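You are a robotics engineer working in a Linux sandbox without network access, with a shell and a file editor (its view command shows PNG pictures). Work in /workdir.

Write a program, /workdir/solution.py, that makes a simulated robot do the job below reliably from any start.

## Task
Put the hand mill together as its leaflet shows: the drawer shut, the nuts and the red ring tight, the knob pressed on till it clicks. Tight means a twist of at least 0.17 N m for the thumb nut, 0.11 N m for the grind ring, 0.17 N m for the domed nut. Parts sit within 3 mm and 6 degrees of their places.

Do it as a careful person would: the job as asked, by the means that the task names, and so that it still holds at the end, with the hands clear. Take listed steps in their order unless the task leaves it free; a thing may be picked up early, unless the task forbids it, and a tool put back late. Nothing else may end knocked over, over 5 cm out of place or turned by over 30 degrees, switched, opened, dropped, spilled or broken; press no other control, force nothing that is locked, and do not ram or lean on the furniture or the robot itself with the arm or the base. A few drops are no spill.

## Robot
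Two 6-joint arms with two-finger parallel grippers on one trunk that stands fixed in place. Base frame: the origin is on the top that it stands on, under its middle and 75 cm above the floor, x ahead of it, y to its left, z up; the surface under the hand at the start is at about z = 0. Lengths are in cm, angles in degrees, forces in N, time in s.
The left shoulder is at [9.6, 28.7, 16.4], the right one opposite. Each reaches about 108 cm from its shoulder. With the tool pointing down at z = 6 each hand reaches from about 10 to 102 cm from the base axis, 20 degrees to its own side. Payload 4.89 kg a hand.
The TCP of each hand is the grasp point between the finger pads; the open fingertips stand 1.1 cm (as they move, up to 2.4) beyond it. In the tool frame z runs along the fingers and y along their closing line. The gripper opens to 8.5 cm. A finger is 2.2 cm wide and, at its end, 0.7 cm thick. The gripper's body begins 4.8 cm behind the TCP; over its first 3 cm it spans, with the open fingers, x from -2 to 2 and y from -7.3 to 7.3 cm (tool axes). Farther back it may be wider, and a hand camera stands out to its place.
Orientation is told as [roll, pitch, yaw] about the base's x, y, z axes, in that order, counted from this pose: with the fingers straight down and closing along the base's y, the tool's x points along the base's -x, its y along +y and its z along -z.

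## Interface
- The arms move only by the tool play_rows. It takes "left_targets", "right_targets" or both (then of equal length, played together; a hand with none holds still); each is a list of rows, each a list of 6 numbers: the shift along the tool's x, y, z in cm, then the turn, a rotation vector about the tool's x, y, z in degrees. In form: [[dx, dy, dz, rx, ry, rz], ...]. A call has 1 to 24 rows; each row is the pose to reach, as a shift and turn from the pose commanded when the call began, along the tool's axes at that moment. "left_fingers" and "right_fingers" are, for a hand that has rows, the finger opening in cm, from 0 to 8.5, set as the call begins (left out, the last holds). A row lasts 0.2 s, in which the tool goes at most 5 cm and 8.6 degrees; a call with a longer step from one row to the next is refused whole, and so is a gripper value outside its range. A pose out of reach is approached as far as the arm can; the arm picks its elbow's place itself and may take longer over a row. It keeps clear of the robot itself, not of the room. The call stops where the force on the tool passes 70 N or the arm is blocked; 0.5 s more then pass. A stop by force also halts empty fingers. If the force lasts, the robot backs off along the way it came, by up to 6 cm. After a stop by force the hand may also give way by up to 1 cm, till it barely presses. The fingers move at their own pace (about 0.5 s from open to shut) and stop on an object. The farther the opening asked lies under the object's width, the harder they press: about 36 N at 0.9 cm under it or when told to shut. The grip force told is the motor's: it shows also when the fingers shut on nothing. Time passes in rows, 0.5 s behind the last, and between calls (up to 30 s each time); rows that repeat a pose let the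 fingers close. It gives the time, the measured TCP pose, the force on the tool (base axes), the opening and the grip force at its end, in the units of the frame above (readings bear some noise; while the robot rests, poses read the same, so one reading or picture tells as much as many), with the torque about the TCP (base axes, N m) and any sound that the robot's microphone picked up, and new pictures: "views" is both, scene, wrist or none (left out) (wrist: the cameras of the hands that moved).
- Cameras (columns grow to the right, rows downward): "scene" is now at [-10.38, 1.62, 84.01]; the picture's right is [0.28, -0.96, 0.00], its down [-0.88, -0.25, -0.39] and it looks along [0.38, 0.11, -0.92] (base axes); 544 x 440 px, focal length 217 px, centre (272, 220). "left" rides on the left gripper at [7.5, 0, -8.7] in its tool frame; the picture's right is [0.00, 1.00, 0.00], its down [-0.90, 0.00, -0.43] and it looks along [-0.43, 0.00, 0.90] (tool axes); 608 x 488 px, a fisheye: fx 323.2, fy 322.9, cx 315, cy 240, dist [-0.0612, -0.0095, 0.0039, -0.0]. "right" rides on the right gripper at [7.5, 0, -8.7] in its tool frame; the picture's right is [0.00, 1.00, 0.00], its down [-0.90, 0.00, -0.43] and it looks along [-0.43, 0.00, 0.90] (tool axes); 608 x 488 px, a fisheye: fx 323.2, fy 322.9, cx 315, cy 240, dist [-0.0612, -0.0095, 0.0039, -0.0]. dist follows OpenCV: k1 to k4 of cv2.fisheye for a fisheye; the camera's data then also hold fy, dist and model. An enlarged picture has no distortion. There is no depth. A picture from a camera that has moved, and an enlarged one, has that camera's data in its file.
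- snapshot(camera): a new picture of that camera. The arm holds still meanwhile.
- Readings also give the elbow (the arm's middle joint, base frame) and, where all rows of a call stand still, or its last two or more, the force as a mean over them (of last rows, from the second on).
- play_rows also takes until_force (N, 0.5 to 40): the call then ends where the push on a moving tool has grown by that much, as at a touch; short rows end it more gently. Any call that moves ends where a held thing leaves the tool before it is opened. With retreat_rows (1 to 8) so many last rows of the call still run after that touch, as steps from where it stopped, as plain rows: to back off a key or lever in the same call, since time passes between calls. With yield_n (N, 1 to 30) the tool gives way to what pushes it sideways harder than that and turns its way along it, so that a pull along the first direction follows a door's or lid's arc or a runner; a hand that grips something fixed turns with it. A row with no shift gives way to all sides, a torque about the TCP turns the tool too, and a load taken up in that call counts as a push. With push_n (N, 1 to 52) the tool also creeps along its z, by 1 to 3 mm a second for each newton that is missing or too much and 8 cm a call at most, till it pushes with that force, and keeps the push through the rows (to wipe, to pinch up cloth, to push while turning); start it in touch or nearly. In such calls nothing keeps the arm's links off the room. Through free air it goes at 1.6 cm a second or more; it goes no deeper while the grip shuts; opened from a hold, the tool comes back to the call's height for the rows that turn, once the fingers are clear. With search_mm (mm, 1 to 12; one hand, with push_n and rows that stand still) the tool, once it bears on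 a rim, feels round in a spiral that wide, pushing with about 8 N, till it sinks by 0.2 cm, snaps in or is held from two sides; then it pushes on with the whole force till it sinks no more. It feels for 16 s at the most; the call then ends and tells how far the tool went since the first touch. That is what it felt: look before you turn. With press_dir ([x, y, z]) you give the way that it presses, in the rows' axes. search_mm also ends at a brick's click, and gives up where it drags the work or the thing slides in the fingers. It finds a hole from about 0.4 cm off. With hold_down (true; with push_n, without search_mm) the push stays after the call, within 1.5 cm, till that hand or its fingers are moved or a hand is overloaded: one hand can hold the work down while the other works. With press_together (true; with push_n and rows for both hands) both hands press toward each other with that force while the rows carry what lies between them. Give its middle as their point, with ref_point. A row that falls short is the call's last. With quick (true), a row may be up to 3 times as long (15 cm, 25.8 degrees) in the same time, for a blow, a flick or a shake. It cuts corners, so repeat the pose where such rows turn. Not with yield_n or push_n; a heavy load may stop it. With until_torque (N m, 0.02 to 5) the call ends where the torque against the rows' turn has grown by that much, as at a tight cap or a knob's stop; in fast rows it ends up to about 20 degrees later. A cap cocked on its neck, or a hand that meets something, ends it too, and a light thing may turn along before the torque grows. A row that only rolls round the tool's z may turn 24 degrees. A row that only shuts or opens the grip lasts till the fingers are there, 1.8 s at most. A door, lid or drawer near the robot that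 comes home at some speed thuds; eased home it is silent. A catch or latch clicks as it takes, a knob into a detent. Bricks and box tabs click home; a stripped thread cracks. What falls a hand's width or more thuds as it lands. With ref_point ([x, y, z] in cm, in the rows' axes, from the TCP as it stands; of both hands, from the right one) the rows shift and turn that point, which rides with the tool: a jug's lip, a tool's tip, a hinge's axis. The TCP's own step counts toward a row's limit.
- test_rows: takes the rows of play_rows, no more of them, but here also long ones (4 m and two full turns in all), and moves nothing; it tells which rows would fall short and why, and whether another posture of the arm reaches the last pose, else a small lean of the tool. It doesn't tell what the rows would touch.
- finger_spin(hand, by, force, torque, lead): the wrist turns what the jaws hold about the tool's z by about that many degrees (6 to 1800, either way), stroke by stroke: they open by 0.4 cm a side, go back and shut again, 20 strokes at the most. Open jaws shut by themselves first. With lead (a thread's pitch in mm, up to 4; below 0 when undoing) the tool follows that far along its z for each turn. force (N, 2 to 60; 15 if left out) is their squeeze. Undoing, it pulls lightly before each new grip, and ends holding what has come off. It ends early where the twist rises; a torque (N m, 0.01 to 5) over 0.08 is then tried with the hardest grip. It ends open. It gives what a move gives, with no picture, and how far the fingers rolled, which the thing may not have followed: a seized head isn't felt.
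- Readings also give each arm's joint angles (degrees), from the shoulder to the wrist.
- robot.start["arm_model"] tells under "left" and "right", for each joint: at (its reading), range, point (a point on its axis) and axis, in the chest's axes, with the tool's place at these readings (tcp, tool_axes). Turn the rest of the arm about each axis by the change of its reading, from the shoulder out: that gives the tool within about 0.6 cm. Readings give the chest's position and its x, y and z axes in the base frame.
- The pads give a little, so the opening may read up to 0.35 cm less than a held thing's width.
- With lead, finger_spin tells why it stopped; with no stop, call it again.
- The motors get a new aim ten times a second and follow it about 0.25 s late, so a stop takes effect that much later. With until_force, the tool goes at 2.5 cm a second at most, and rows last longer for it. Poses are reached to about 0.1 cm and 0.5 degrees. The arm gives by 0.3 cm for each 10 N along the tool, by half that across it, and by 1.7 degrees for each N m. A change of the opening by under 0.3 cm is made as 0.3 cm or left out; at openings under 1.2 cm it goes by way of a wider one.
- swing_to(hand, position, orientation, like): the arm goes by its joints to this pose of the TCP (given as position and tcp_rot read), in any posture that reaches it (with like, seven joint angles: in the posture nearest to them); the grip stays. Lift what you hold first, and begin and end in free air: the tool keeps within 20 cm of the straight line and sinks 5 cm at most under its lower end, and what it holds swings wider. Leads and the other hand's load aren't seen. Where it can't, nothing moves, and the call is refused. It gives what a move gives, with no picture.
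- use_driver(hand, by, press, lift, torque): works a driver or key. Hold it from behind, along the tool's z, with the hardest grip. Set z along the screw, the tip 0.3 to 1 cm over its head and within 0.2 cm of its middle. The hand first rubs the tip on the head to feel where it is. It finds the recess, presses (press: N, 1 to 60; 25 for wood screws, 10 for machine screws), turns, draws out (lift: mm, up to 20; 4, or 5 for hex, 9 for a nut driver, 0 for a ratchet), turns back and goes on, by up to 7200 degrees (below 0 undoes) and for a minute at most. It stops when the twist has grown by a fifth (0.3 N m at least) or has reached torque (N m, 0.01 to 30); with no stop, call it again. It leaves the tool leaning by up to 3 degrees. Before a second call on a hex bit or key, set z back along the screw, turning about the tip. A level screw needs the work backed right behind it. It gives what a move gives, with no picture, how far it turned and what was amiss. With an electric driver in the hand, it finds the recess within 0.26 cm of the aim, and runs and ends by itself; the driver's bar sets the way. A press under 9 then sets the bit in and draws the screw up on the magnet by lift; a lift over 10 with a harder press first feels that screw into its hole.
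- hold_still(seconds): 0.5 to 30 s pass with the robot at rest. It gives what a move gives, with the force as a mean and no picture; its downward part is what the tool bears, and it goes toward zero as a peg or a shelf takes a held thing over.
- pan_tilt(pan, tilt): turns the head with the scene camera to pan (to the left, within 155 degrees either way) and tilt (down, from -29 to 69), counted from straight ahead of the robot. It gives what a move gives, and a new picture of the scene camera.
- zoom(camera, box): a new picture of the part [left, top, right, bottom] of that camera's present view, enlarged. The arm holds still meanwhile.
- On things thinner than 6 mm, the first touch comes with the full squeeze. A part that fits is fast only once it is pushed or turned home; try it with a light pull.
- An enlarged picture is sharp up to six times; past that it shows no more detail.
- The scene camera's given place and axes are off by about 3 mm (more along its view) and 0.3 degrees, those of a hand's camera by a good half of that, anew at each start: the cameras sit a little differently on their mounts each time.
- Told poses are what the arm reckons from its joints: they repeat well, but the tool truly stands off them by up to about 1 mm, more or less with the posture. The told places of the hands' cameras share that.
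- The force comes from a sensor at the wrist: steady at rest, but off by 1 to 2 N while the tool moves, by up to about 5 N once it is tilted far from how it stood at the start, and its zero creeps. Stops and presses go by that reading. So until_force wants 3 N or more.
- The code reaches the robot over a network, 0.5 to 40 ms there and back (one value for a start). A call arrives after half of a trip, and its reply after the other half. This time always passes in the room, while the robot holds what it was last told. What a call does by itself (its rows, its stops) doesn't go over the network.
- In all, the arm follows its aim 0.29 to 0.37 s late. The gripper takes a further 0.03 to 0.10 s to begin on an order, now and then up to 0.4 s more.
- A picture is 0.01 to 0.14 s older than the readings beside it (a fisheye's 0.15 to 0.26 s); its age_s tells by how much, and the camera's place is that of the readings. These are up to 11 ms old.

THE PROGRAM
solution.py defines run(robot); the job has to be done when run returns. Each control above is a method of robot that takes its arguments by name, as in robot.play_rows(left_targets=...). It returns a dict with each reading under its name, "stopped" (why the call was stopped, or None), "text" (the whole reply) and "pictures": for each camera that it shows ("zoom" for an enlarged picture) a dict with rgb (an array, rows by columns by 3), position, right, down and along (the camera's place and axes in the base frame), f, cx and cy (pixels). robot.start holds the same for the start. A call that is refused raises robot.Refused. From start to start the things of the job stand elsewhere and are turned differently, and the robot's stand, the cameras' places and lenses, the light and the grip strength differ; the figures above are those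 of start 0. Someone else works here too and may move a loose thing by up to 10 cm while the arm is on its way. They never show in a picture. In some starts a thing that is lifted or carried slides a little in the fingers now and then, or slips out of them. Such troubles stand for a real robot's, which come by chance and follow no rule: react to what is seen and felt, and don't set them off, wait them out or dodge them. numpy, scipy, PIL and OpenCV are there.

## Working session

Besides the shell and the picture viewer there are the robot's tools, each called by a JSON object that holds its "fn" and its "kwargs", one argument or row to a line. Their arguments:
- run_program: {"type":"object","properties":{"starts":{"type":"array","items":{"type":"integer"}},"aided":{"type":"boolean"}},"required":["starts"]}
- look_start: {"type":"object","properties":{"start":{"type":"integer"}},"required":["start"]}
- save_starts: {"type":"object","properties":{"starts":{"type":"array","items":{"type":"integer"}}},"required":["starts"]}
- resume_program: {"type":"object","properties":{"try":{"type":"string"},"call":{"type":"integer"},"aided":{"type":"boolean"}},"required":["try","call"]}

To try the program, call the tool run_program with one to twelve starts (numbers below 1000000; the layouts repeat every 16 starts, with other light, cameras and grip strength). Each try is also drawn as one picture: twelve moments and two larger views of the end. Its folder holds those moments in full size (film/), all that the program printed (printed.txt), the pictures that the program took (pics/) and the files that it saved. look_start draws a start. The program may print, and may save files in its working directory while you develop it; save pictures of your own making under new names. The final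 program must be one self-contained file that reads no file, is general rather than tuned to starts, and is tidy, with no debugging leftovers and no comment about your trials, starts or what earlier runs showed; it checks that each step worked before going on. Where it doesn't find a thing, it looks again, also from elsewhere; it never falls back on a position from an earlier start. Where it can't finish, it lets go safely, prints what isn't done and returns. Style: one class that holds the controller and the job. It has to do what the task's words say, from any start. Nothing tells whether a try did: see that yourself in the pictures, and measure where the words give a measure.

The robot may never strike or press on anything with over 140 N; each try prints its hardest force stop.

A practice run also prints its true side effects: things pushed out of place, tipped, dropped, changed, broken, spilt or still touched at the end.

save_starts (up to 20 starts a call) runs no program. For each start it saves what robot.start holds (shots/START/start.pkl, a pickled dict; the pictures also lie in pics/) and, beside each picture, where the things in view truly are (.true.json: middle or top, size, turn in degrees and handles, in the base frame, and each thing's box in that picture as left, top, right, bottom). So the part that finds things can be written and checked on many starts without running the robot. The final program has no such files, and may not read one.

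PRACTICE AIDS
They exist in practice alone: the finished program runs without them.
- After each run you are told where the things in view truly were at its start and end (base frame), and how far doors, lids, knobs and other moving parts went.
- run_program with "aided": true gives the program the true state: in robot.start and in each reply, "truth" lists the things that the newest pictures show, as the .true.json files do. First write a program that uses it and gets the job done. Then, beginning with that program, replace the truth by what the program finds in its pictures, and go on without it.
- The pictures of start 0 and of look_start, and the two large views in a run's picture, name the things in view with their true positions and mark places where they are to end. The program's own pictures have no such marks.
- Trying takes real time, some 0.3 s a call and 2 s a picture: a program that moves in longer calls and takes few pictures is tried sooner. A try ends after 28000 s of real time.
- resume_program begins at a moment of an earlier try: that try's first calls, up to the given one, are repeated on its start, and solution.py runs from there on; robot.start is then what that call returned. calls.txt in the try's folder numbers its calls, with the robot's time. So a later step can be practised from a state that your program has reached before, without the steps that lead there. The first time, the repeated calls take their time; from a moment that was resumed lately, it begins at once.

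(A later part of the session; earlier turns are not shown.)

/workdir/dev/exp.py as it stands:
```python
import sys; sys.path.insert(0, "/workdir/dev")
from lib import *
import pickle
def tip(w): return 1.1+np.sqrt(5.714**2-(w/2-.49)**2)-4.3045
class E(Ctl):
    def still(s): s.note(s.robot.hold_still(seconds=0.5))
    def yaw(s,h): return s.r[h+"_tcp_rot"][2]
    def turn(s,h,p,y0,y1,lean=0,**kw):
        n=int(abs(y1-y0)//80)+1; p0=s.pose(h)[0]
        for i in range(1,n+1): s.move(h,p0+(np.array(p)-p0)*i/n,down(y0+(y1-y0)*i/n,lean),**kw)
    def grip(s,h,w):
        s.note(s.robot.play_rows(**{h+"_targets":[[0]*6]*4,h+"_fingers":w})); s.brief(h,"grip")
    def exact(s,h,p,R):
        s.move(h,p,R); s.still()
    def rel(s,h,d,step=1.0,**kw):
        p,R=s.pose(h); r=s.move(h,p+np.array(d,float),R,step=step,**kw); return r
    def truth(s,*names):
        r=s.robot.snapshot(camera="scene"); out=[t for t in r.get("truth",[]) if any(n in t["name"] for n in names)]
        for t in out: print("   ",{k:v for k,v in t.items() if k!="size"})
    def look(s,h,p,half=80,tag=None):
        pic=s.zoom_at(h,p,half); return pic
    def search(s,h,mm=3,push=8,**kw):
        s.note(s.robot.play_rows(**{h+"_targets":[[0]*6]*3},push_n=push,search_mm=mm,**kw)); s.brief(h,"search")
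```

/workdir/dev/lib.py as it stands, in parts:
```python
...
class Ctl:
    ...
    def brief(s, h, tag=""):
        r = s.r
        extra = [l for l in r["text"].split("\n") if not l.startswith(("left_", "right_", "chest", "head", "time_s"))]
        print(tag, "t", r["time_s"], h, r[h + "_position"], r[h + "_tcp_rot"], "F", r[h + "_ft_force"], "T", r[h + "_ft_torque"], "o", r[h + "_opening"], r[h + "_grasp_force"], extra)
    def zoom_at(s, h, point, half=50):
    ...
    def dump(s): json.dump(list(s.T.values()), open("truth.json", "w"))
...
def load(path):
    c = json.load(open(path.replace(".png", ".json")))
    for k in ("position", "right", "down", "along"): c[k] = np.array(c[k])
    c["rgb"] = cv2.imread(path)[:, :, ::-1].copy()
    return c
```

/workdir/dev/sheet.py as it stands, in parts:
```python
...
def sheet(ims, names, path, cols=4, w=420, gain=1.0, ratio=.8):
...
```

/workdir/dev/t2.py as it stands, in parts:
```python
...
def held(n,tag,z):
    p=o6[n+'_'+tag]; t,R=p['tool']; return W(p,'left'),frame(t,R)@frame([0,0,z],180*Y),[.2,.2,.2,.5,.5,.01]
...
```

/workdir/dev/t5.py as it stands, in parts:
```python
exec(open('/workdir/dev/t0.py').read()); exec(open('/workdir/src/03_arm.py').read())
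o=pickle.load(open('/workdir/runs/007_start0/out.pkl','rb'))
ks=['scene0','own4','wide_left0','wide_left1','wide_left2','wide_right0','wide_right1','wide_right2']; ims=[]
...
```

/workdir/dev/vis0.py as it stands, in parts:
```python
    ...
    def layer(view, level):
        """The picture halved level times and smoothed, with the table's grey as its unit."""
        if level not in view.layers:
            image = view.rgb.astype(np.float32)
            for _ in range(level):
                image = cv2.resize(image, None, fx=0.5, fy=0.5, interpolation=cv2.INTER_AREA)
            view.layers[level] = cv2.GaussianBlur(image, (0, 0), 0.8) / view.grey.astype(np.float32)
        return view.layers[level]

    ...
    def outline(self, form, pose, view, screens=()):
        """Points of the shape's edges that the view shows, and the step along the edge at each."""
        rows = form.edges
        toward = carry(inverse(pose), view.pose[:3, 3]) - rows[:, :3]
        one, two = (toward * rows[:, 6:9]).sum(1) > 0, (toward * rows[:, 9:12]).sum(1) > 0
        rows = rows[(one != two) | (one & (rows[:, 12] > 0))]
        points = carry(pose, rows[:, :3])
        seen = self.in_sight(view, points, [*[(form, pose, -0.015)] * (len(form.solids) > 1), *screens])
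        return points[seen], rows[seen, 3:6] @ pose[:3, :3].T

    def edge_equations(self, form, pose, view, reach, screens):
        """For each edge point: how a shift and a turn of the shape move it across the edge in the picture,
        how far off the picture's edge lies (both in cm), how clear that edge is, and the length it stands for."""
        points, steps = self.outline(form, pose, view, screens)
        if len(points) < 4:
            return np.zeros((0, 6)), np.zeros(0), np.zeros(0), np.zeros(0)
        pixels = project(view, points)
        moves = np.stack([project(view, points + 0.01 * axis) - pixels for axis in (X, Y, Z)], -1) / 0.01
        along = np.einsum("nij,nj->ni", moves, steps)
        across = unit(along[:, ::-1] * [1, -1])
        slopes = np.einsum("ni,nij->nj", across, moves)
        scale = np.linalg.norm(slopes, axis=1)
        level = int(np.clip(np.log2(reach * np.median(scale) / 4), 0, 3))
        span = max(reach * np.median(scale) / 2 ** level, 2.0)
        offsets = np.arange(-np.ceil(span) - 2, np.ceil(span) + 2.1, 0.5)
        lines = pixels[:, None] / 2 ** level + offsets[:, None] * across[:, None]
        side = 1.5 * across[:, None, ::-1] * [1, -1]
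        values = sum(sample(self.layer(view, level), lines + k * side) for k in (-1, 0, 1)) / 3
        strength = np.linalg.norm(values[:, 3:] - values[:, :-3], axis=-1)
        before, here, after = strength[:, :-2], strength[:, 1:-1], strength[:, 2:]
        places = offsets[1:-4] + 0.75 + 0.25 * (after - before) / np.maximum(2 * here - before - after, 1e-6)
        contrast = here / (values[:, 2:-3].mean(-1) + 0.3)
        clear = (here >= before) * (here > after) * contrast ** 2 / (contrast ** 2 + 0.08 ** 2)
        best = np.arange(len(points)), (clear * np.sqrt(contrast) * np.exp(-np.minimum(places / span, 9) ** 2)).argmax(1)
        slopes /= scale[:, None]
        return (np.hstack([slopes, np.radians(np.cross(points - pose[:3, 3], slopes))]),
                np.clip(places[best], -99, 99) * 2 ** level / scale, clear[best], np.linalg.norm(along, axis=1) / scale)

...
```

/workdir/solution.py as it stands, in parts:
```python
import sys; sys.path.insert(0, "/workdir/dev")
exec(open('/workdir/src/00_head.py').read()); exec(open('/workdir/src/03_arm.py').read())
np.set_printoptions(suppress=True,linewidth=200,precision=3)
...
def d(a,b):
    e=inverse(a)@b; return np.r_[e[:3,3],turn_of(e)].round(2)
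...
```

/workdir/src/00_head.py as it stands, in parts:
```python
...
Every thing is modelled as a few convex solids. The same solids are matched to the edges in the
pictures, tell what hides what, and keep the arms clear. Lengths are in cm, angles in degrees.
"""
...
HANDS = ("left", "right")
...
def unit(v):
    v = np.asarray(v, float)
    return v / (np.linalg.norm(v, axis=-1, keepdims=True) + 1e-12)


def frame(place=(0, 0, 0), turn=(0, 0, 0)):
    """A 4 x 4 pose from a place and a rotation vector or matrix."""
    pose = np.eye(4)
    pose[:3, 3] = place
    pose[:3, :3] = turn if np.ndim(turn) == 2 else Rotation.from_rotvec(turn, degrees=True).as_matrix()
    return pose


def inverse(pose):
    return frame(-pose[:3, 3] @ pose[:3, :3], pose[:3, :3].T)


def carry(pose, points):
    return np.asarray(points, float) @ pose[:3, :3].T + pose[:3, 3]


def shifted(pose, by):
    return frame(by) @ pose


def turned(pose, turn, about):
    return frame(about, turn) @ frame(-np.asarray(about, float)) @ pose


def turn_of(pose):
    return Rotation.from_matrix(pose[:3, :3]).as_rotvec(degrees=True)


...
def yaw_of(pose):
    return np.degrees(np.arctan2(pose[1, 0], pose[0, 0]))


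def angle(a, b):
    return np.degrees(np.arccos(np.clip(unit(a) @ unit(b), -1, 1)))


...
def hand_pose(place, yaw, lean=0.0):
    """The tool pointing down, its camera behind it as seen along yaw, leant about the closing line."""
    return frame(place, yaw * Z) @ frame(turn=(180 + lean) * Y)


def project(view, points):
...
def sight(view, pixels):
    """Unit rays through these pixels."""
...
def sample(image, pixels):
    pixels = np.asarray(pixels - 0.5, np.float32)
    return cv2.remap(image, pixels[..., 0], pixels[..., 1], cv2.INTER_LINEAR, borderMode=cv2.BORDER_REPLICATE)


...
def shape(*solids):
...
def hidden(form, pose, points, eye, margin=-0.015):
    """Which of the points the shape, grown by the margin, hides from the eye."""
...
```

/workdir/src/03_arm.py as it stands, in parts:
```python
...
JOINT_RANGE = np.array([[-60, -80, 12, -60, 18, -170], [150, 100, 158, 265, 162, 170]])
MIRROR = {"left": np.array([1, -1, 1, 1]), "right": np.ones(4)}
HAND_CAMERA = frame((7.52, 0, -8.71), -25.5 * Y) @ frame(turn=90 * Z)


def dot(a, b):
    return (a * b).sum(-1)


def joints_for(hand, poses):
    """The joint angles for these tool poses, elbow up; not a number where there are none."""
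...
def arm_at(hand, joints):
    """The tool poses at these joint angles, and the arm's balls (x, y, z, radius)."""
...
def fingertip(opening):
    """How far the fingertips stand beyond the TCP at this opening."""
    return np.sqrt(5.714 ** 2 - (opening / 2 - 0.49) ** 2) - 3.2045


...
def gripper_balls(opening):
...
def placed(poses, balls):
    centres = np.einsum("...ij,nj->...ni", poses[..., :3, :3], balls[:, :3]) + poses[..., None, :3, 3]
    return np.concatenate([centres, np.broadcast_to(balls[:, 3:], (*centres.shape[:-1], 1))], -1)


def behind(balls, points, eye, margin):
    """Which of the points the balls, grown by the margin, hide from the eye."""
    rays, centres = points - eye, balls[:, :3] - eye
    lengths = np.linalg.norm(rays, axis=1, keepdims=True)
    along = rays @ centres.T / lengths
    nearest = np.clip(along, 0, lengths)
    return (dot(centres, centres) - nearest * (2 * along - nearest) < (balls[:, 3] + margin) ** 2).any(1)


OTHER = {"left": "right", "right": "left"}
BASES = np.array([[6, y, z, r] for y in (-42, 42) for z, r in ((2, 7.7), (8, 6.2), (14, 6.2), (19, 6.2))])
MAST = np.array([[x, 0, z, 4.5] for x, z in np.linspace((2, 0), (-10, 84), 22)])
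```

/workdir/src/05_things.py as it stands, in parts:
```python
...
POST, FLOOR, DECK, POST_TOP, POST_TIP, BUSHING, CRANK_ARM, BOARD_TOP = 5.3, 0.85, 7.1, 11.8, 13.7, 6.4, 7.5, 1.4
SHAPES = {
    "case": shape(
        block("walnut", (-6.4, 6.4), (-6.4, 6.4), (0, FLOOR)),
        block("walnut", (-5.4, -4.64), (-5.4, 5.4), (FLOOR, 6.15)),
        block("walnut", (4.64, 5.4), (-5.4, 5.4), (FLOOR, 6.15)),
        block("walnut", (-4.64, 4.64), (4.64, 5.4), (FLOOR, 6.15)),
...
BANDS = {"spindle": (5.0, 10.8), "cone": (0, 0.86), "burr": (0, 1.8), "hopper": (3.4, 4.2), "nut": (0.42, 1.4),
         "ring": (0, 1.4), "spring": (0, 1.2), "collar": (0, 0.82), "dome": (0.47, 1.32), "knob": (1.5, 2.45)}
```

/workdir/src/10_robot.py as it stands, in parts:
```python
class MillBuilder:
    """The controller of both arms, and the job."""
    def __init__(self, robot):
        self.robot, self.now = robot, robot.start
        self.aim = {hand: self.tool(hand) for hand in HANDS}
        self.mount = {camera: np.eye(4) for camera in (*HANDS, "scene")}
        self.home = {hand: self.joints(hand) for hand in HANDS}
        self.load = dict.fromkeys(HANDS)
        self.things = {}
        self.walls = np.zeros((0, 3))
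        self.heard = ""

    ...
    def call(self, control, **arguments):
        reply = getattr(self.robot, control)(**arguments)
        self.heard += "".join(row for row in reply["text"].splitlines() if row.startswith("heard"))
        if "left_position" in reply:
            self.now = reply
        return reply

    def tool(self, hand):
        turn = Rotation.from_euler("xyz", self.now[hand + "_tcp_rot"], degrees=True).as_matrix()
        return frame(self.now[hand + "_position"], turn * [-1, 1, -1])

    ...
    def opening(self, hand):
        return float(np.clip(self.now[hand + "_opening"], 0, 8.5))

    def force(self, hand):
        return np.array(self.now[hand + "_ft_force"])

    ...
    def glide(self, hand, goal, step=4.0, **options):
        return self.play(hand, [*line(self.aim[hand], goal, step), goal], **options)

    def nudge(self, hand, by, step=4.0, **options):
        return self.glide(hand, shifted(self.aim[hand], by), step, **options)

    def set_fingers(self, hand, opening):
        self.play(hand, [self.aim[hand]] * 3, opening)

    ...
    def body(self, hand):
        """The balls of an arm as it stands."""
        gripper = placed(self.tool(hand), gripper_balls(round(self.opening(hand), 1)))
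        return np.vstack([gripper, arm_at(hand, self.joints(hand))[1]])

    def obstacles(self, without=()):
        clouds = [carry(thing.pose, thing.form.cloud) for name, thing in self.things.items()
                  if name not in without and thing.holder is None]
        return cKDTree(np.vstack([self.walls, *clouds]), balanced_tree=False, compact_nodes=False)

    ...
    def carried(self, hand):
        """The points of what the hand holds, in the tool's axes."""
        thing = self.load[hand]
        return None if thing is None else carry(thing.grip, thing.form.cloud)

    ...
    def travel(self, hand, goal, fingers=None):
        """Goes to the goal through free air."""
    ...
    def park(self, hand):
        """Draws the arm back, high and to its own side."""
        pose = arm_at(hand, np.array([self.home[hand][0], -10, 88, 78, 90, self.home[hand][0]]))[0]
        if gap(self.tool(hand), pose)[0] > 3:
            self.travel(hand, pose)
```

View /workdir/pics/a.png

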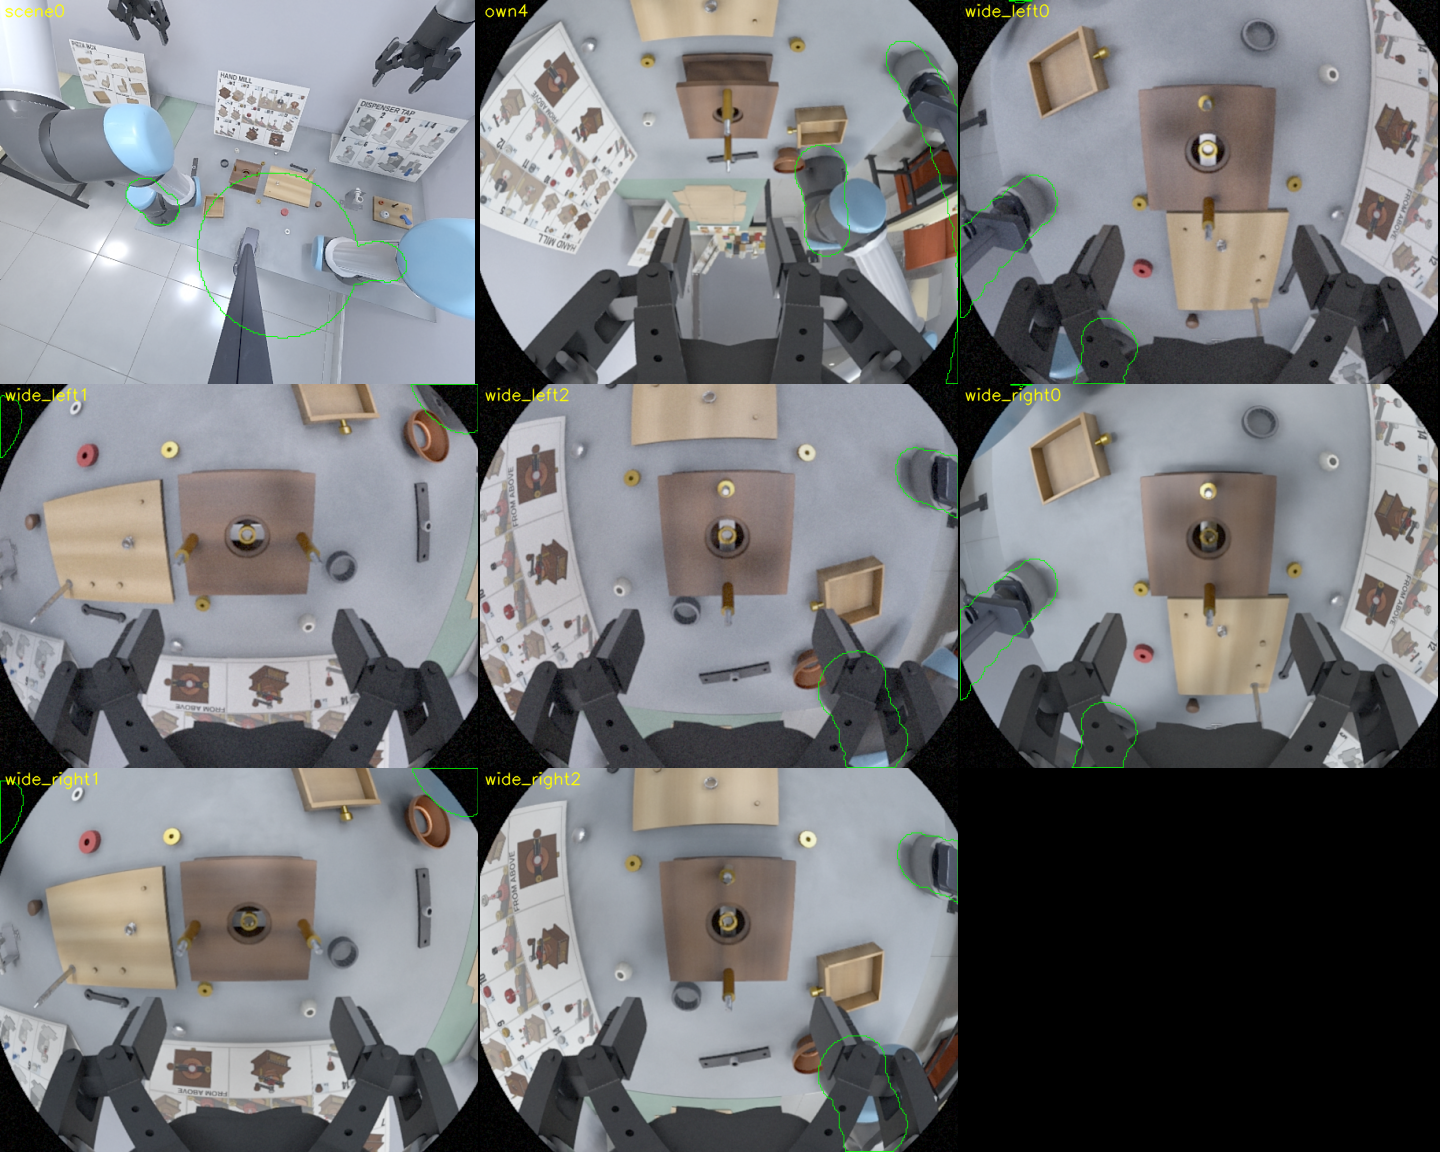

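```bash
cd /workdir && python - <<'EOF'
s=open('src/03_arm.py').read()
s=s.replace('MAST = np.array([[x, 0, z, 4.5] for x, z in np.linspace((2, 0), (-10, 84), 22)])','MAST = np.array([[x, 0, z, 4.6 if z < 18 else 3.6] for x, z in np.linspace((1, 1), (-13, 81), 21)])')
s=s.replace('HAND_CAMERA = frame((7.52, 0, -8.71)','HAND_CAMERA = frame((7.535, 0, -8.705)')
open('src/03_arm.py','w').write(s)
s=open('src/10_robot.py').read()
s=s.replace('''        self.home =''','''        self.lens = {camera: self.view_of(camera, shot) for camera, shot in robot.start["pictures"].items()}
        self.home =''')
s=s.replace('''        self.load = dict.fromkeys(HANDS)
''','').replace('''        self.aim = {hand: self.tool(hand) for hand in HANDS}
''','''        self.aim = {hand: self.tool(hand) for hand in HANDS}
        self.load = dict.fromkeys(HANDS)
''')
s=s.replace('''                  if name not in without and thing.holder is None]''','''                  if name not in without and thing.grip is None]''')
open('src/10_robot.py','w').write(s)
EOF
cat > src/20_fit.py <<'EOF'
    # ---------------------------------------------------------------- pictures
    def view_of(self, camera, shot):
        axes = Rotation.from_matrix(np.column_stack([shot["right"], shot["down"], shot["along"]])).as_matrix()
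        told = frame(shot["position"], axes)
        view = Record(camera=camera, rgb=shot["rgb"], told=told, pose=told @ self.mount[camera], dist=shot.get("dist"),
                      f=np.array([shot["f"], shot.get("fy", shot["f"])]), centre=np.array([shot["cx"], shot["cy"]]),
                      grey=np.full(3, max(np.percentile(shot["rgb"][::4, ::4], 70), 40.0)), layers={},
                      tool=told @ inverse(HAND_CAMERA))
        balls = np.vstack([self.body("left"), self.body("right"), BASES, MAST[:4]])
        rays = balls[:, :3] - told[:3, 3]
        lengths, corners = np.linalg.norm(rays, axis=1), sight(view, np.multiply(shot["rgb"].shape[1::-1], [[0], [0.5], [1]]))
        spans = np.degrees(np.arcsin(np.minimum((balls[:, 3] + 0.3) / lengths, 1)))
        field = angle(corners, corners[1]).max() + 5
        view.balls = balls[(lengths > balls[:, 3] + 2.2) & (angle(rays, corners[1]) < field + spans)]
        view.held = {thing.name: (thing.form, self.tool(hand) @ thing.grip, 0.15)
                     for hand, thing in self.load.items() if thing}
        return view

    def picture(self, camera, points=None):
        """A new picture: the whole view, or enlarged round these points."""
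        if points is None:
            return self.view_of(camera, self.call("snapshot", camera=camera)["pictures"][camera])
        lens = self.lens[camera]
        if camera in HANDS:
            lens.pose = self.tool(camera) @ HAND_CAMERA @ self.mount[camera]
        pixels, size = project(lens, points), np.array(lens.rgb.shape[1::-1])
        half = np.clip(np.ptp(pixels, axis=0).max() * 0.55 + 12, 45, 210)
        middle = np.clip((pixels.min(0) + pixels.max(0)) / 2, half, size - half)
        box = [int(edge) for edge in (*(middle - half), *(middle + half))]
        return self.view_of(camera, self.call("zoom", camera=camera, box=box)["pictures"]["zoom"])

    def screens(self, *without):
        """The things that may hide others, as posed shapes."""
        return [(thing.form, thing.pose, -0.12) for name, thing in self.things.items()
                if name not in without and thing.grip is None]

    @staticmethod
    def layer(view, level):
        """The picture halved level times and smoothed, with the table's grey as its unit."""
        if level not in view.layers:
            image = view.rgb.astype(np.float32)
            for _ in range(level):
                image = cv2.resize(image, None, fx=0.5, fy=0.5, interpolation=cv2.INTER_AREA)
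            view.layers[level] = cv2.GaussianBlur(image, (0, 0), 0.8) / view.grey.astype(np.float32)
        return view.layers[level]

    @staticmethod
    def unscreened(eye, points, balls, screens):
        """Which points have none of these balls and posed shapes between them and the eye."""
        middle = points.mean(0)
        size = np.linalg.norm(points - middle, axis=1).max()
        seen = ~behind(balls[covers(balls, middle[None], eye, size + 0.1)[0]], points, eye, 0.1)
        for form, pose, margin in screens:
            if seen.any() and behind(np.append(carry(pose, form.middle), form.size)[None], middle[None], eye, size)[0]:
                seen[seen] = ~hidden(form, pose, points[seen], eye, margin)
        return seen

    def in_sight(self, view, points, screens):
        """Which points the picture shows."""
        eye, pixels = view.pose[:3, 3], project(view, points)
        seen = ((pixels > 2) & (pixels < np.array(view.rgb.shape[1::-1]) - 2)).all(-1)
        seen &= unit(points - eye) @ view.pose[:3, 2] > 0.6
        if seen.any():
            seen[seen] = self.unscreened(eye, points[seen], view.balls, screens)
        return seen

    # ---------------------------------------------------------------- fitting shapes to edges
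    def outline(self, form, pose, view, screens=()):
        """Points of the shape's edges that the view shows, and the step along the edge at each."""
        rows = form.edges
        toward = carry(inverse(pose), view.pose[:3, 3]) - rows[:, :3]
        one, two = dot(toward, rows[:, 6:9]) > 0, dot(toward, rows[:, 9:12]) > 0
        rows = rows[(one != two) | (one & (rows[:, 12] > 0))]
        points = carry(pose, rows[:, :3])
        own = [(form, pose, -0.015)] * (len(form.solids) > 1)
        seen = self.in_sight(view, points, [*own, *screens, *(held for held in view.held.values() if held[0] is not form)])
        return points[seen], rows[seen, 3:6] @ pose[:3, :3].T

    def edge_equations(self, form, pose, view, reach, screens, pivot):
        """For each edge point: how a shift and a turn of the shape move it across the edge in the picture,
        how far off the picture's edge lies (both in cm), how clear that edge is, and the length it stands for."""
        points, steps = self.outline(form, pose, view, screens)
        if len(points) < 4:
            return np.zeros((0, 6)), np.zeros(0), np.zeros(0), np.zeros(0)
        pixels = project(view, points)
        moves = np.stack([project(view, points + 0.01 * axis) - pixels for axis in (X, Y, Z)], -1) / 0.01
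        along = np.einsum("nij,nj->ni", moves, steps)
        across = unit(along[:, ::-1] * [1, -1])
        slopes = np.einsum("ni,nij->nj", across, moves)
        scale = np.linalg.norm(slopes, axis=1) + 1e-6
        level = int(np.clip(np.log2(reach * np.median(scale) / 4), 0, 3))
        span = max(reach * np.median(scale) / 2 ** level, 2.0)
        offsets = np.arange(-np.ceil(span) - 2, np.ceil(span) + 2.1, 0.5)
        lines = pixels[:, None] / 2 ** level + offsets[:, None] * across[:, None]
        side = 1.5 * across[:, None, ::-1] * [1, -1]
        values = sum(sample(self.layer(view, level), lines + k * side) for k in (-1, 0, 1)) / 3
        strength = np.linalg.norm(values[:, 3:] - values[:, :-3], axis=-1)
        before, here, after = strength[:, :-2], strength[:, 1:-1], strength[:, 2:]
        places = offsets[1:-4] + 0.75 + 0.25 * (after - before) / np.maximum(2 * here - before - after, 1e-6)
        contrast = here / (values[:, 2:-3].mean(-1) + 0.3)
        clear = (here >= before) * (here > after) * contrast ** 2 / (contrast ** 2 + 0.08 ** 2)
        best = np.arange(len(points)), (clear * np.sqrt(contrast) * np.exp(-np.minimum(places / span, 9) ** 2)).argmax(1)
        slopes /= scale[:, None]
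        return (np.hstack([slopes, np.radians(np.cross(points - pivot, slopes))]),
                np.clip(places[best], -99, 99) * 2 ** level / scale, clear[best], np.linalg.norm(along, axis=1) / scale)

    def fit(self, form, pose, views, give, reaches, screens=(), axes=np.eye(3), about=(0, 0, 0), mount_give=(0,) * 6):
        """Draws the pose to the edges in the views. give: how freely it may shift along the axes and turn about
        them, round its point about; mount_give: the same for the camera on its mount.
        Returns the pose and the share of its edges that are seen there."""
        basis, mount = np.kron(np.eye(2), axes) * give, np.diag(mount_give)
        total, share = np.zeros(12), 0.0
        for reach in reaches:
            parts, pivot = [], carry(pose, about)
            for view in views:
                slopes, *rest = self.edge_equations(form, pose, view, reach, screens, pivot)
                lever = np.radians(np.cross(pivot - view.pose[:3, 3], slopes[:, :3]))
                camera = -np.hstack([slopes[:, :3], slopes[:, 3:] + lever]) @ np.kron(np.eye(2), view.pose[:3, :3])
                parts.append([np.hstack([slopes @ basis, camera @ mount]), *rest])
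            slopes, gaps, clear, lengths = (np.concatenate(p) for p in zip(*parts))
            if len(gaps) < 8:
                return pose, 0.0
            step = np.zeros(12)
            for width in (1.0, 0.5, 0.3):
                near = 1 / (1 + ((gaps - slopes @ step) / (width * reach)) ** 2) ** 2
                weights = clear * near * np.sqrt(lengths) / (0.5 * reach) ** 2
                step = np.linalg.solve((slopes.T * weights) @ slopes + np.eye(12), slopes.T @ (weights * gaps) - total)
            share = (clear * lengths) @ (np.abs(gaps - slopes @ step) < 0.6 * reach) / lengths.sum()
            total += step
            move, slip = basis @ step[:6], mount @ step[6:]
            pose = shifted(turned(pose, move[3:], pivot), move[:3])
            for view in views:
                view.pose = view.pose @ frame(slip[:3], slip[3:])
        return pose, share

    # ---------------------------------------------------------------- close looks
    def vantage(self, hand, points, without, others=(), farther=0):
        """A pose from which the hand's camera sees the points well, and not as the other views do."""
        target, obstacles, other = (points.min(0) + points.max(0)) / 2, self.obstacles(), self.body(OTHER[hand])
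        near = max(17, 2.2 * np.linalg.norm(points - target, axis=1).max()) + farther
        poses, costs = [], []
        for yaw, lean, far in itertools.product(range(0, 360, 20), (0, -14, 14), (near, near + 5, near + 11, near + 19)):
            camera = hand_pose((0, 0, 0), yaw, lean) @ HAND_CAMERA
            way = camera[:3, :3] @ unit([0, -0.08, 1])
            poses.append(hand_pose(target - far * way - camera[:3, 3], yaw, lean))
            costs.append((far - near) / 12 + abs(lean) / 40
                         + sum(max(42 - angle(way, target - view.pose[:3, 3]), 0) / 10 for view in others))
        joints = joints_for(hand, poses)
        costs = np.nan_to_num(costs + np.abs(joints - self.joints(hand)).max(1) / 250 + strain(joints), nan=np.inf)
        best, lowest, points = None, np.inf, points[::len(points) // 40 + 1]
        for k in np.argsort(costs):
            if costs[k] >= lowest:
                break
            if self.room(hand, joints[k:k + 1], 8.5, obstacles, self.carried(hand), other)[0] > 1.5:
                balls = np.vstack([arm_at(hand, joints[k])[1], other, BASES, MAST[:4]])
                seen = self.unscreened(carry(poses[k], HAND_CAMERA[:3, 3]), points, balls, self.screens(*without))
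                cost = costs[k] + 5 * (1 - seen.mean())
                if cost < lowest:
                    best, lowest = poses[k], cost
        if best is None:
            raise RuntimeError(f"the {hand} hand has no place to look from")
        return best

    def look_closely(self, hand, points, without, count=2):
        """Enlarged pictures of the points from several sides."""
        views = []
        for _ in range(count):
            self.travel(hand, self.vantage(hand, points, without, views), None if self.load[hand] else 8.5)
            views.append(self.picture(hand, points))
        return views

    def calibrate(self, hand):
        """Finds how the hand's camera sits on its mount, from views all round the case."""
        case, views = self.things["case"], []
        self.park(OTHER[hand])
        for yaw, height in ((-135, 22), (-45, 27), (45, 22), (135, 27)):
            for up, turn in itertools.product((0, 6, 12), (0, 25, -25)):
                pose = hand_pose(carry(case.pose, (height + up) * Z), yaw + turn)
                pose = shifted(pose, pose[:3, 0] * (height + up - 22) * 0.4)
                if self.room(hand, joints_for(hand, [pose]), 8.5, self.obstacles(), None, self.body(OTHER[hand]))[0] > 2:
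                    self.travel(hand, pose, 8.5)
                    views.append(self.picture(hand, carry(case.pose, case.form.corners)))
                    break
        pose, _ = self.fit(case.form, case.pose, views, (1, 1, 0.3, 0.1, 0.1, 3), (0.9, 0.6, 0.4), self.screens("case"))
        pose, share = self.fit(case.form, pose, views, (1, 1, 0.3, 0.1, 0.1, 3), (0.4, 0.3, 0.2, 0.12, 0.08, 0.06),
                               self.screens("case"), mount_give=(0.2, 0.2, 0.2, 0.3, 0.3, 0.3))
        if len(views) < 3 or share < 0.35:
            raise RuntimeError(f"the {hand} camera could not be checked on the case")
        self.mount[hand] = inverse(views[0].told) @ views[0].pose
        self.move_case(pose)

    def move_case(self, pose):
        """Notes the case's pose, and with it those of the parts on it."""
        change = pose @ inverse(self.things["case"].pose)
        for thing in self.things.values():
            if thing.fitted or thing.name == "case":
                thing.pose = change @ thing.pose

EOF
python - <<'EOF'
s=open('/workdir/src/03_arm.py').read()
s=s.replace('''def behind(balls, points, eye, margin):
    """Which of the points the balls, grown by the margin, hide from the eye."""
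''','''def covers(balls, points, eye, margin):
    """For each point and ball: whether the ball, grown by the margin, lies between the point and the eye."""
''').replace('''    return (dot(centres, centres) - nearest * (2 * along - nearest) < (balls[:, 3] + margin) ** 2).any(1)
''','''    return dot(centres, centres) - nearest * (2 * along - nearest) < (balls[:, 3] + margin) ** 2


def behind(balls, points, eye, margin):
    return covers(balls, points, eye, margin).any(1)


def strain(joints):
    """How awkward these postures are."""
    return (((joints - JOINT_RANGE.mean(0)) / np.ptp(JOINT_RANGE, axis=0) * 2) ** 4).sum(-1) * 0.6
''').replace('''def dot(a, b):
    return (a * b).sum(-1)


''','')
open('/workdir/src/03_arm.py','w').write(s)
s=open('/workdir/src/00_head.py').read()
s=s.replace('''def frame(place''','''def dot(a, b):
    return (a * b).sum(-1)


def frame(place''',1).replace("np.clip(unit(a) @ unit(b), -1, 1)","np.clip(dot(unit(a), unit(b)), -1, 1)")
open('/workdir/src/00_head.py','w').write(s)
EOF
cat >> src/05_things.py <<'EOF'
def new_thing(name, kind, pose):
    """grip: its pose in the tool's axes while it is held; fitted: whether it sits on the mill."""
    return Record(name=name, kind=kind, form=SHAPES[kind], pose=pose, grip=None, fitted=False)


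def likenesses(kind):
    """The turns that leave a part as it was."""
    turns = [frame(turn=yaw * Z) for yaw in range(0, 360, 15 if kind in BANDS else 180 if kind == "bridge" else 360)]
    return np.array(turns)


@functools.cache
def grips_of(kind):
    """The ways to hold a part, the surest first: the point between the pads, the tool's pose, the width."""
    if kind in BANDS:
        low, high = BANDS[kind]
        corners = SHAPES[kind].corners
        width = 2 * np.hypot(*corners[(corners[:, 2] > low - 0.01) & (corners[:, 2] < high + 0.01), :2].T).max()
        spots = [((0, 0, z), 0, width, 0) for z in ((9.3, 6.5) if kind == "spindle" else [(low + high) / 2])]
    elif kind == "case":
        spots = [((x, 0, 10.2), yaw, 1.18, 0.3 * (yaw % 180 != 90)) for x in (-POST, POST) for yaw in range(0, 360, 45)]
    elif kind == "drawer":
        spots = [((x, -3.0, 3.0), yaw, 0.37, 0) for x in (-4.285, 4.285) for yaw in (90, 270)]
    else:
        xs, width = ((0, 2.9, -2.9), 2.4) if kind == "bridge" else ((2.6, 4.0, 5.2), 1.16)
        spots = [((x, 0, 0.4), yaw, width, 0.1 * abs(x - xs[0])) for x in xs for yaw in (0, 180)]
    grips = []
    for (point, yaw, width, cost), lean, depth, aside in itertools.product(
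            spots, range(-180, 180, 15), (1.3, 0.9, 0.65, 0.45, 0.2, 0.05), (0, -0.55, 0.55)):
        if lean % 180 or not aside:
            grips.append(Record(point=np.array(point), width=width, lean=lean, cost=cost + 1.3 - depth + 0.5 * abs(aside),
                                pose=hand_pose(point, yaw, lean) @ frame((-aside, 0, depth - fingertip(width)))))
    return grips


EOF
cat > src/40_grip.py <<'EOF'
    # ---------------------------------------------------------------- taking hold
    def station(self, hand, poses, width, opening, obstacles, limit):
        """The best of these tool poses to come straight down to, and its cost if that is under the limit."""
        joints = joints_for(hand, poses)
        costs = np.nan_to_num(strain(joints) + np.abs(joints[:, 5] - self.joints(hand)[5]) / 900, nan=np.inf)
        order = [k for k in np.argsort(costs) if costs[k] < limit]
        shut = frame((0, 0, fingertip(width) - fingertip(opening)))
        best = None
        for k, room in zip(order, self.room(hand, joints_for(hand, poses[order] @ shut), opening, obstacles)):
            if room > 0.11 and costs[k] < limit:
                above = [shifted(poses[k], up * Z) for up in (0.6, 1.3, 2.2, 3.5, 5, 6.5, 8, 10, 12.5)]
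                room = self.room(hand, joints_for(hand, above), opening, obstacles).min()
                cost = costs[k] + 4 * max(0.45 - room, 0)
                if room > 0.11 and cost < limit:
                    best, limit = poses[k], cost
        return best, limit

    def plan(self, thing, goals, steepest=180, hands=HANDS):
        """A grip that serves both to take the thing and to set it down at one of the goals, or None."""
        starts, options = thing.pose @ likenesses(thing.kind), []
        for grip in grips_of(thing.kind):
            if abs(grip.lean) <= steepest:
                ends = [(poses @ grip.pose) for poses in (starts, goals)]
                ends = [poses[(poses[:, 2, 2] < -0.45)] for poses in ends]
                ends = [poses[(placed(poses, gripper_balls(round(grip.width, 1))[::3]) @ [0, 0, 1, -1]).min(1) > 0.1]
                        for poses in ends]
                if all(len(poses) for poses in ends):
                    options.append((grip.cost + sum(angle(poses[:, :3, 2], -Z).min() for poses in ends) / 70, grip, ends))
        here, there = self.obstacles(), self.obstacles([thing.name])
        best, lowest = None, np.inf
        for cost, grip, ends in sorted(options, key=lambda option: option[0]):
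            for hand, play in itertools.product(hands, (1.5, 0.7)):
                base = cost + (play < 1) * 0.7 + max(thing.pose[1, 3] * MIRROR[hand][1], 0) / 80
                if base < lowest:
                    opening = min(grip.width + play, 8.5)
                    put, put_cost = self.station(hand, ends[1], grip.width, min(grip.width + 0.7, 8.5), there, lowest - base)
                    if put is not None:
                        take, take_cost = self.station(hand, ends[0], grip.width, opening, here, lowest - base - put_cost)
                        if take is not None:
                            lowest = base + put_cost + take_cost
                            best = Record(hand=hand, grip=grip, take=take, put=put, opening=opening)
            if cost > lowest - 0.4:
                break
        return best

    def take(self, thing, plan):
        """Picks the thing up after a last look at it."""
        hand, grip = plan.hand, plan.grip
        self.park(OTHER[hand])
        self.travel(hand, shifted(plan.take, 6.5 * Z), plan.opening)
        view = self.picture(hand, carry(thing.pose, thing.form.corners))
        give = (0.3, 0.3, 0.02, 0.1, 0.1, 0 if thing.kind in BANDS else 2)
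        pose, share = self.fit(thing.form, thing.pose, [view], give, (0.3, 0.15, 0.08, 0.06), self.screens(thing.name))
        self.trace("last look", thing, [view], pose, share)
        if share < 0.3:
            raise RuntimeError(f"the {thing.name} is not where it was")
        goal, thing.pose = pose @ inverse(thing.pose) @ plan.take, pose
        self.glide(hand, shifted(goal, (min(thing.form.size, 2.0) + 1.0) * Z), 2.0)
        if self.glide(hand, goal, 0.4, until_force=9):
            raise RuntimeError(f"the fingers met something at the {thing.name}")
        self.set_fingers(hand, 0)
        if abs(self.opening(hand) - grip.width + 0.1) > 0.35:
            raise RuntimeError(f"the fingers missed the {thing.name}")
        thing.grip, thing.pinch = inverse(grip.pose), grip.point
        thing.grip[:3, 3] += (carry(inverse(self.tool(hand)) @ goal, carry(thing.grip, grip.point))
                              - carry(thing.grip, grip.point)) * [1, 0, 1]
        self.load[hand], thing.fitted = thing, False
        self.nudge(hand, 1.5 * Z, 0.5)
        self.nudge(hand, 5 * Z, 1.5)

    def check_hold(self, hand):
        """Looks how the thing sits in the fingers."""
        thing = self.load[hand]
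        view = self.picture(hand, carry(self.tool(hand) @ thing.grip, thing.form.corners))
        give = (0.2, 0.02, 0.05, 0.3, 2, 0 if thing.kind in BANDS else 0.5)
        pose, share = self.fit(thing.form, view.tool @ thing.grip, [view], give, (0.3, 0.2, 0.1, 0.06, 0.05),
                               axes=view.tool[:3, :3], about=thing.pinch)
        self.trace("in hand", thing, [view], pose, share, view.tool @ thing.grip, view.tool)
        thing.grip = inverse(view.tool) @ pose

    def let_go(self, hand, play=0.7):
        thing = self.load[hand]
        self.set_fingers(hand, self.opening(hand) + play)
        thing.pose, thing.grip, self.load[hand] = self.tool(hand) @ thing.grip, None, None

EOF
cat > dev/tail.py <<'EOF'


# ======================= development only
import sys, os, pickle, json, time, traceback
sys.path.insert(0, "/workdir/dev")
np.set_printoptions(suppress=True, linewidth=200, precision=2)
KIND = {"mill case": "case", "grounds drawer": "drawer", "mill spindle": "spindle", "cone burr": "cone", "ring burr": "burr", "bean hopper": "hopper", "bearing bridge": "bridge", "mill spring": "spring", "mill crank": "crank", "thumb nut": "nut", "grind ring": "ring", "domed nut": "dome", "crank knob": "knob", "spring collar": "collar", "mill parts board": "board"}
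def truth_pose(t):
    k = KIND[t["name"]]; yaw = t["yaw"]
    p = frame(turn=yaw * Z); p[:3, 3] = np.array(t["centre"]) - p[:3, :3] @ SHAPES[k].middle
    p[2, 3] = t["foot_top_z"][0]
    return p
def show(pose):
    return f"[{pose[0,3]:.2f} {pose[1,3]:.2f} {pose[2,3]:.2f} y{yaw_of(pose):.1f} t{angle(pose[:3,2],Z):.1f}]"
class Dev(MillBuilder):
    count = 0; shots = 0; t0 = time.time()
    def call(self, control, **a):
        r = MillBuilder.call(self, control, **a); self.count += 1
        if "truth" in r: self.truth = r["truth"]
        if r["stopped"] and "as was asked" not in r["stopped"]: print("  STOP", self.count, control, r["stopped"][:200])
        for l in r["text"].splitlines():
            if l.startswith("heard") or "out of reach" in l or "short" in l: print("  NOTE", self.count, l[:200])
        return r
    def say(self, *a): print(f"#{self.count} {self.now['time_s']:.0f}s/{time.time()-self.t0:.0f}", *a, flush=True)
    def brief(self, h, tag=""):
        r = self.now
        extra = [l for l in r["text"].split("\n") if not l.startswith(("left_", "right_", "chest", "head", "time_s")) and "joints allow" not in l]
        self.say(tag, r[h + "_position"], r[h + "_tcp_rot"], "F", r[h + "_ft_force"], "T", r[h + "_ft_torque"], "o", r[h + "_opening"], r[h + "_grasp_force"], *extra)
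    def draw(self, view, items, tag):
        im = (255 * np.clip(view.rgb / 255 * 1.2, 0, 1) ** .8).astype(np.uint8)
        for form, pose, screens in items:
            P, _ = self.outline(form, pose, view, screens)
            for u, v in project(view, P) - .5: cv2.circle(im, (int(u * 16), int(v * 16)), 18, (0, 255, 0), -1, cv2.LINE_AA, 4)
        self.shots += 1; os.makedirs("dbg", exist_ok=True)
        cv2.imwrite(f"dbg/{self.shots:03d}_{self.count}_{tag.replace(' ', '_')}.jpg", im[:, :, ::-1])
    def trace(self, tag, thing, views, pose, share, before=None, axes=np.eye(4), form=None):
        before = thing.pose if before is None else before
        self.say(tag, thing.name, show(pose), f"share {share:.2f} moved", (pose[:3, 3] - before[:3, 3]) @ axes[:3, :3], turn_of(pose @ inverse(before)) @ axes[:3, :3])
        for v in views: self.draw(v, [(form or thing.form, pose, self.screens(thing.name))], tag + " " + thing.name)
        if KEEP:
            for v in views: v.layers = {}
            pickle.dump(dict(tag=tag, name=thing.name, kind=thing.kind, views=views, pose=pose, before=before, things={n: (t.kind, t.pose) for n, t in self.things.items() if t.grip is None}), open(f"dbg/{self.shots:03d}.pkl", "wb"))
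    def tell(self, *names, camera="scene"):
        self.call("snapshot", camera=camera)
        for t in self.truth:
            if KIND.get(t["name"]) in names: print("     truth", KIND[t["name"]], t["centre"], t["yaw"], t["tilt"], t["foot_top_z"])
    def seed(self, start):
        T = json.load(open(f"/workdir/runs/00{3 if start % 16 < 8 else 4}_start{start % 16}/truth.json")); walls = []
        for t in T:
            k = KIND.get(t["name"])
            if k:
                n = k if k != "nut" else "nut2" if "nut1" in self.things and np.linalg.norm(self.things["nut1"].pose[:2, 3] - t["centre"][:2]) > 1 else "nut1"
                self.things[n] = new_thing(n, k, truth_pose(t))
            if "leaflet" in t["name"]:
                x, y, _ = t["centre"]
                walls += [(x - 9.65 + 13.4 * s, y + v, 26.5 * s) for s in np.linspace(0, 1, 30) for v in np.arange(-21, 21.1, 1)]
                if "mill" in t["name"]: walls += [(x + 10, v, z) for v in range(-60, 80, 3) for z in range(0, 90, 3)]
        if "board" not in self.things: self.things["board"] = new_thing("board", "board", frame((34.8, -11.5, 0), -90 * Z))
        self.walls = np.array(walls + [(x, -52, z) for x in range(-20, 80, 3) for z in range(0, 90, 3)] + [(x, y, 13) for x in range(30, 46) for y in range(-46, -32)])
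    def save(self, tag):
        state = {k: v for k, v in self.__dict__.items() if k not in ("robot", "now", "truth")}
        pickle.dump(state, open(f"state_{tag}.pkl", "wb")); self.say("SAVED", tag)
    def restore(self, path):
        self.__dict__.update(pickle.load(open("/workdir/runs/" + path, "rb")))
        for t in self.things.values(): t.form = SHAPES[t.kind]
def revive(robot, path):
    if "pictures" not in robot.start or len(robot.start["pictures"]) < 3: robot.start["pictures"] = {}
    if "left_position" not in robot.start: robot.start.update(robot.hold_still(seconds=0.5)); robot.start["pictures"] = {}
    b = Dev(robot); b.restore(path); return b
KEEP = True
EOF
cat > dev/build.sh <<'EOF'
#!/bin/bash
# dev/build.sh exp.py : development build with the given run script
cd /workdir; cat src/[0-8]*.py dev/tail.py $1 > solution.py; python -c "import ast;ast.parse(open('solution.py').read())"
EOF
chmod +x dev/build.sh
cat > dev/e1.py <<'EOF'
def inspect(b, name, hand):
    t = b.things[name]; b.park(OTHER[hand])
    views = b.look_closely(hand, carry(t.pose, t.form.corners), [name])
    pose, share = b.fit(t.form, t.pose, views, (.5, .5, .1, .3, .3, 0 if t.kind in BANDS else 3), (.4, .25, .15, .08, .06), b.screens(name))
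    b.trace("inspect", t, views, pose, share); t.pose = pose
def run(robot):
    b = Dev(robot); b.seed(0)
    for h in HANDS: b.park(h)
    for h in HANDS:
        b.calibrate(h); b.say(h, b.mount[h][:3, 3], turn_of(b.mount[h]), show(b.things["case"].pose))
    b.save("cal")
    inspect(b, "drawer", "right")
    C = b.things["case"].pose; d = b.things["drawer"]
    goal = C @ frame((0, -5.6, FLOOR + .1)); plan = b.plan(d, goal[None]); b.say(plan.hand, plan.grip, show(plan.take), show(plan.put))
    h = plan.hand; b.take(d, plan); b.check_hold(h)
    b.travel(h, shifted(C @ frame((0, -12, FLOOR + .1)) @ inverse(d.grip), 4 * Z)); b.check_hold(h)
    b.glide(h, C @ frame((0, -12, FLOOR + .1)) @ inverse(d.grip), 1); b.brief(h, "front")
    for y in (-10, -9, -7, -5.2):
        s = b.glide(h, C @ frame((0, y, FLOOR + .1)) @ inverse(d.grip), .3, until_force=4); b.brief(h, f"in {y}")
    b.tell("case", "drawer"); b.let_go(h, 1.2); b.nudge(h, 10 * Z, 2); b.tell("case", "drawer")
    b.save("drawer")
    yaw = yaw_of(C) + 90
    def push(y): return hand_pose(carry(C, (0, y, FLOOR + 2.0)), yaw, -25) @ frame((-0.9, 0, -2.2))
    b.travel(h, shifted(push(-14), 5 * Z), 0); b.glide(h, push(-14), 1)
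    for y in (-12, -10, -8, -7.5, -7.2, -7, -6.8, -6.6, -6.4):
        s = b.glide(h, push(y), .2); b.brief(h, f"push {y}")
        if y > -8: b.tell("case", "drawer")
    b.glide(h, push(-9), 1); b.nudge(h, 10 * Z, 2)
    b.save("shut")
EOF
dev/build.sh dev/e1.py
```

```text
(no output)
```

{"fn": "run_program", "kwargs": {
  "starts": [0],
  "aided": true
}}

```text
start 0: the program crashed; ended at 56 s after 25 calls; force stops 0; side effects: none; picture: runs/010_start0/film.png
truly, at the start (base frame, cm): mill case middle [32.0, 9.6, 6.9], turned -90.0 degrees; grounds drawer middle [14.9, 19.7, 1.9], turned 104.0 degrees; mill spindle middle [40.3, -19.5, 6.8], turned -90.0 degrees; cone burr middle [47.2, 18.5, 0.9], turned -140.0 degrees; ring burr middle [37.9, 22.3, 0.9], turned 6.0 degrees; bean hopper middle [17.6, 33.6, 2.1], turned 178.0 degrees; bearing bridge middle [30.9, 36.1, 0.9], turned 14.0 degrees; mill spring middle [33.9, -5.8, 2.0], turned 103.0 degrees; mill crank middle [46.4, -14.7, 1.1], turned 82.0 degrees; thumb nut middle [43.5, 3.4, 0.7], turned 156.0 degrees; grind ring middle [21.1, -12.1, 0.7], turned -67.0 degrees; domed nut middle [51.6, -1.8, 0.9], turned 15.0 degrees; crank knob middle [28.8, -26.1, 1.5], turned 108.0 degrees; dispenser tap leaflet middle [64.2, -50.0, 13.3], turned -90.0 degrees; hand mill leaflet middle [64.2, 13.0, 13.3], turned -90.0 degrees; pizza box lid flap middle [38.5, 58.5, 0.2], turned to 0.0 degrees (shut 90.0, open 0.0)
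truly, at the end (base frame, cm): mill case middle [32.0, 9.6, 6.9], turned -90.0 degrees; grounds drawer middle [14.9, 19.7, 1.9], turned 104.0 degrees; mill spindle middle [40.3, -19.5, 6.8], turned -90.0 degrees; cone burr middle [47.2, 18.5, 0.9], turned -140.0 degrees; ring burr middle [37.9, 22.3, 0.9], turned 6.0 degrees; bean hopper middle [17.6, 33.6, 2.1], turned 178.0 degrees; bearing bridge middle [30.9, 36.1, 0.9], turned 14.0 degrees; mill spring middle [33.9, -5.8, 2.0], turned 103.0 degrees; mill crank middle [46.4, -14.7, 1.1], turned 82.0 degrees; thumb nut middle [43.5, 3.4, 0.7], turned 156.0 degrees; thumb nut middle [22.7, 0.6, 0.7], turned 12.0 degrees; grind ring middle [21.1, -12.1, 0.7], turned -67.0 degrees; domed nut middle [51.6, -1.8, 0.9], turned 15.0 degrees; crank knob middle [28.8, -26.1, 1.5], turned 108.0 degrees; mill parts board middle [34.8, -11.5, 1.1], turned -90.0 degrees
truly, parts that move: pizza box lid flap turns from 90 (shut) to 0 (open) degrees: 0 at the start, 0 to 0 on the way, 0 at the end
#11 24s/9 left [-0.02  0.16  0.12] [ 0.18 -0.01  0.11] [31.96 9.65 0.27 y-89.5 t0.2]
#20 46s/17 right [-0.12 -0.07 -0.18] [ 0.22  0.23 -0.21] [32.03 9.64 0.33 y-89.1 t0.2]
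#20 46s/17 SAVED cal
#24 53s/20 inspect drawer [14.02 19.46 -0.13 y104.7 t0.4] share 0.49 moved [ 0.04 -0.01 -0.13] [ 0.31 -0.18  0.68]
#24 53s/21 right namespace(point=array([-4.29, -3.  ,  3.  ]), width=0.37, lean=15, cost=0.275, pose=array([[ 0.  ,  1.  ,  0.  , -4.29],
       [ 0.97, -0.  ,  0.26, -2.78],
       [ 0.26,  0.  , -0.97,  4.3 ],
       [ 0.  ,  0.  ,  0.  ,  1.  ]])) [17.78 16.00 4.17 y-165.3 t165.2] [23.61 13.79 5.61 y0.8 t165.2]
  NOTE 25 right hand out of reach, approached as far as the arm can: row 5 (row 5: the arm would meet the other arm; short by 0.3 cm and 4.0 degrees)
Traceback (most recent call last):
  File "solution.py", line 939, in run
    h = plan.hand; b.take(d, plan); b.check_hold(h)
                   ~~~~~~^^^^^^^^^
  File "solution.py", line 819, in take
    self.travel(hand, shifted(plan.take, 6.5 * Z), plan.opening)
    ~~~~~~~~~~~^^^^^^^^^^^^^^^^^^^^^^^^^^^^^^^^^^^^^^^^^^^^^^^^^
  File "solution.py", line 564, in travel
    raise RuntimeError(f"the {hand} hand did not arrive: {stopped}")
RuntimeError: the right hand did not arrive: None
```

```bash
cd /workdir && cat > dev/dbg.py <<'EOF'
"""python dev/dbg.py run pattern... : contact sheet of the debug pictures"""
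import sys,glob,cv2,os; sys.path.insert(0,'/workdir/dev')
from sheet import sheet
run=glob.glob('/workdir/runs/'+sys.argv[1]+'*')[0]
fs=sorted({f for p in sys.argv[2:] or [''] for f in glob.glob(f'{run}/dbg/*{p}*.jpg')})
n=len(fs); cols=min(n,3 if n<7 else 4 if n<13 else 6)
sheet([cv2.imread(f)[:,:,::-1] for f in fs],[os.path.basename(f)[:-4] for f in fs],'/workdir/pics/a.png',cols=cols,w=min(480,1500//cols),ratio=1); print(n)
EOF
ls runs/010_start0 runs/010_start0/pics | head -40; python - <<'EOF'
import sys,glob,cv2; sys.path.insert(0,'/workdir/dev')
from sheet import sheet
fs=sorted(glob.glob('/workdir/runs/010_start0/pics/*zoom*.png'))[:4]+sorted(glob.glob('/workdir/runs/010_start0/dbg/*.jpg'))+sorted(glob.glob('/workdir/runs/010_start0/film/*.png'))[-1:]
sheet([cv2.imread(f)[:,:,::-1] for f in fs],[f[-20:] for f in fs],'/workdir/pics/a.png',cols=4,w=400,ratio=1,gain=1.2)
EOF
```

```text
runs/010_start0:
calls.txt
dbg
film
film.png
pics
printed.txt
solution.py
state_cal.pkl

runs/010_start0/pics:
000_left.json
000_left.png
000_right.json
000_right.png
000_scene.json
000_scene.png
006_zoom.json
006_zoom.png
009_zoom.json
009_zoom.png
011_zoom.json
011_zoom.png
014_zoom.json
014_zoom.png
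019_zoom.json
019_zoom.png
021_zoom.json
021_zoom.png
024_zoom.json
024_zoom.png
026_zoom.json
026_zoom.png
029_zoom.json
029_zoom.png
031_zoom.json
031_zoom.png
```

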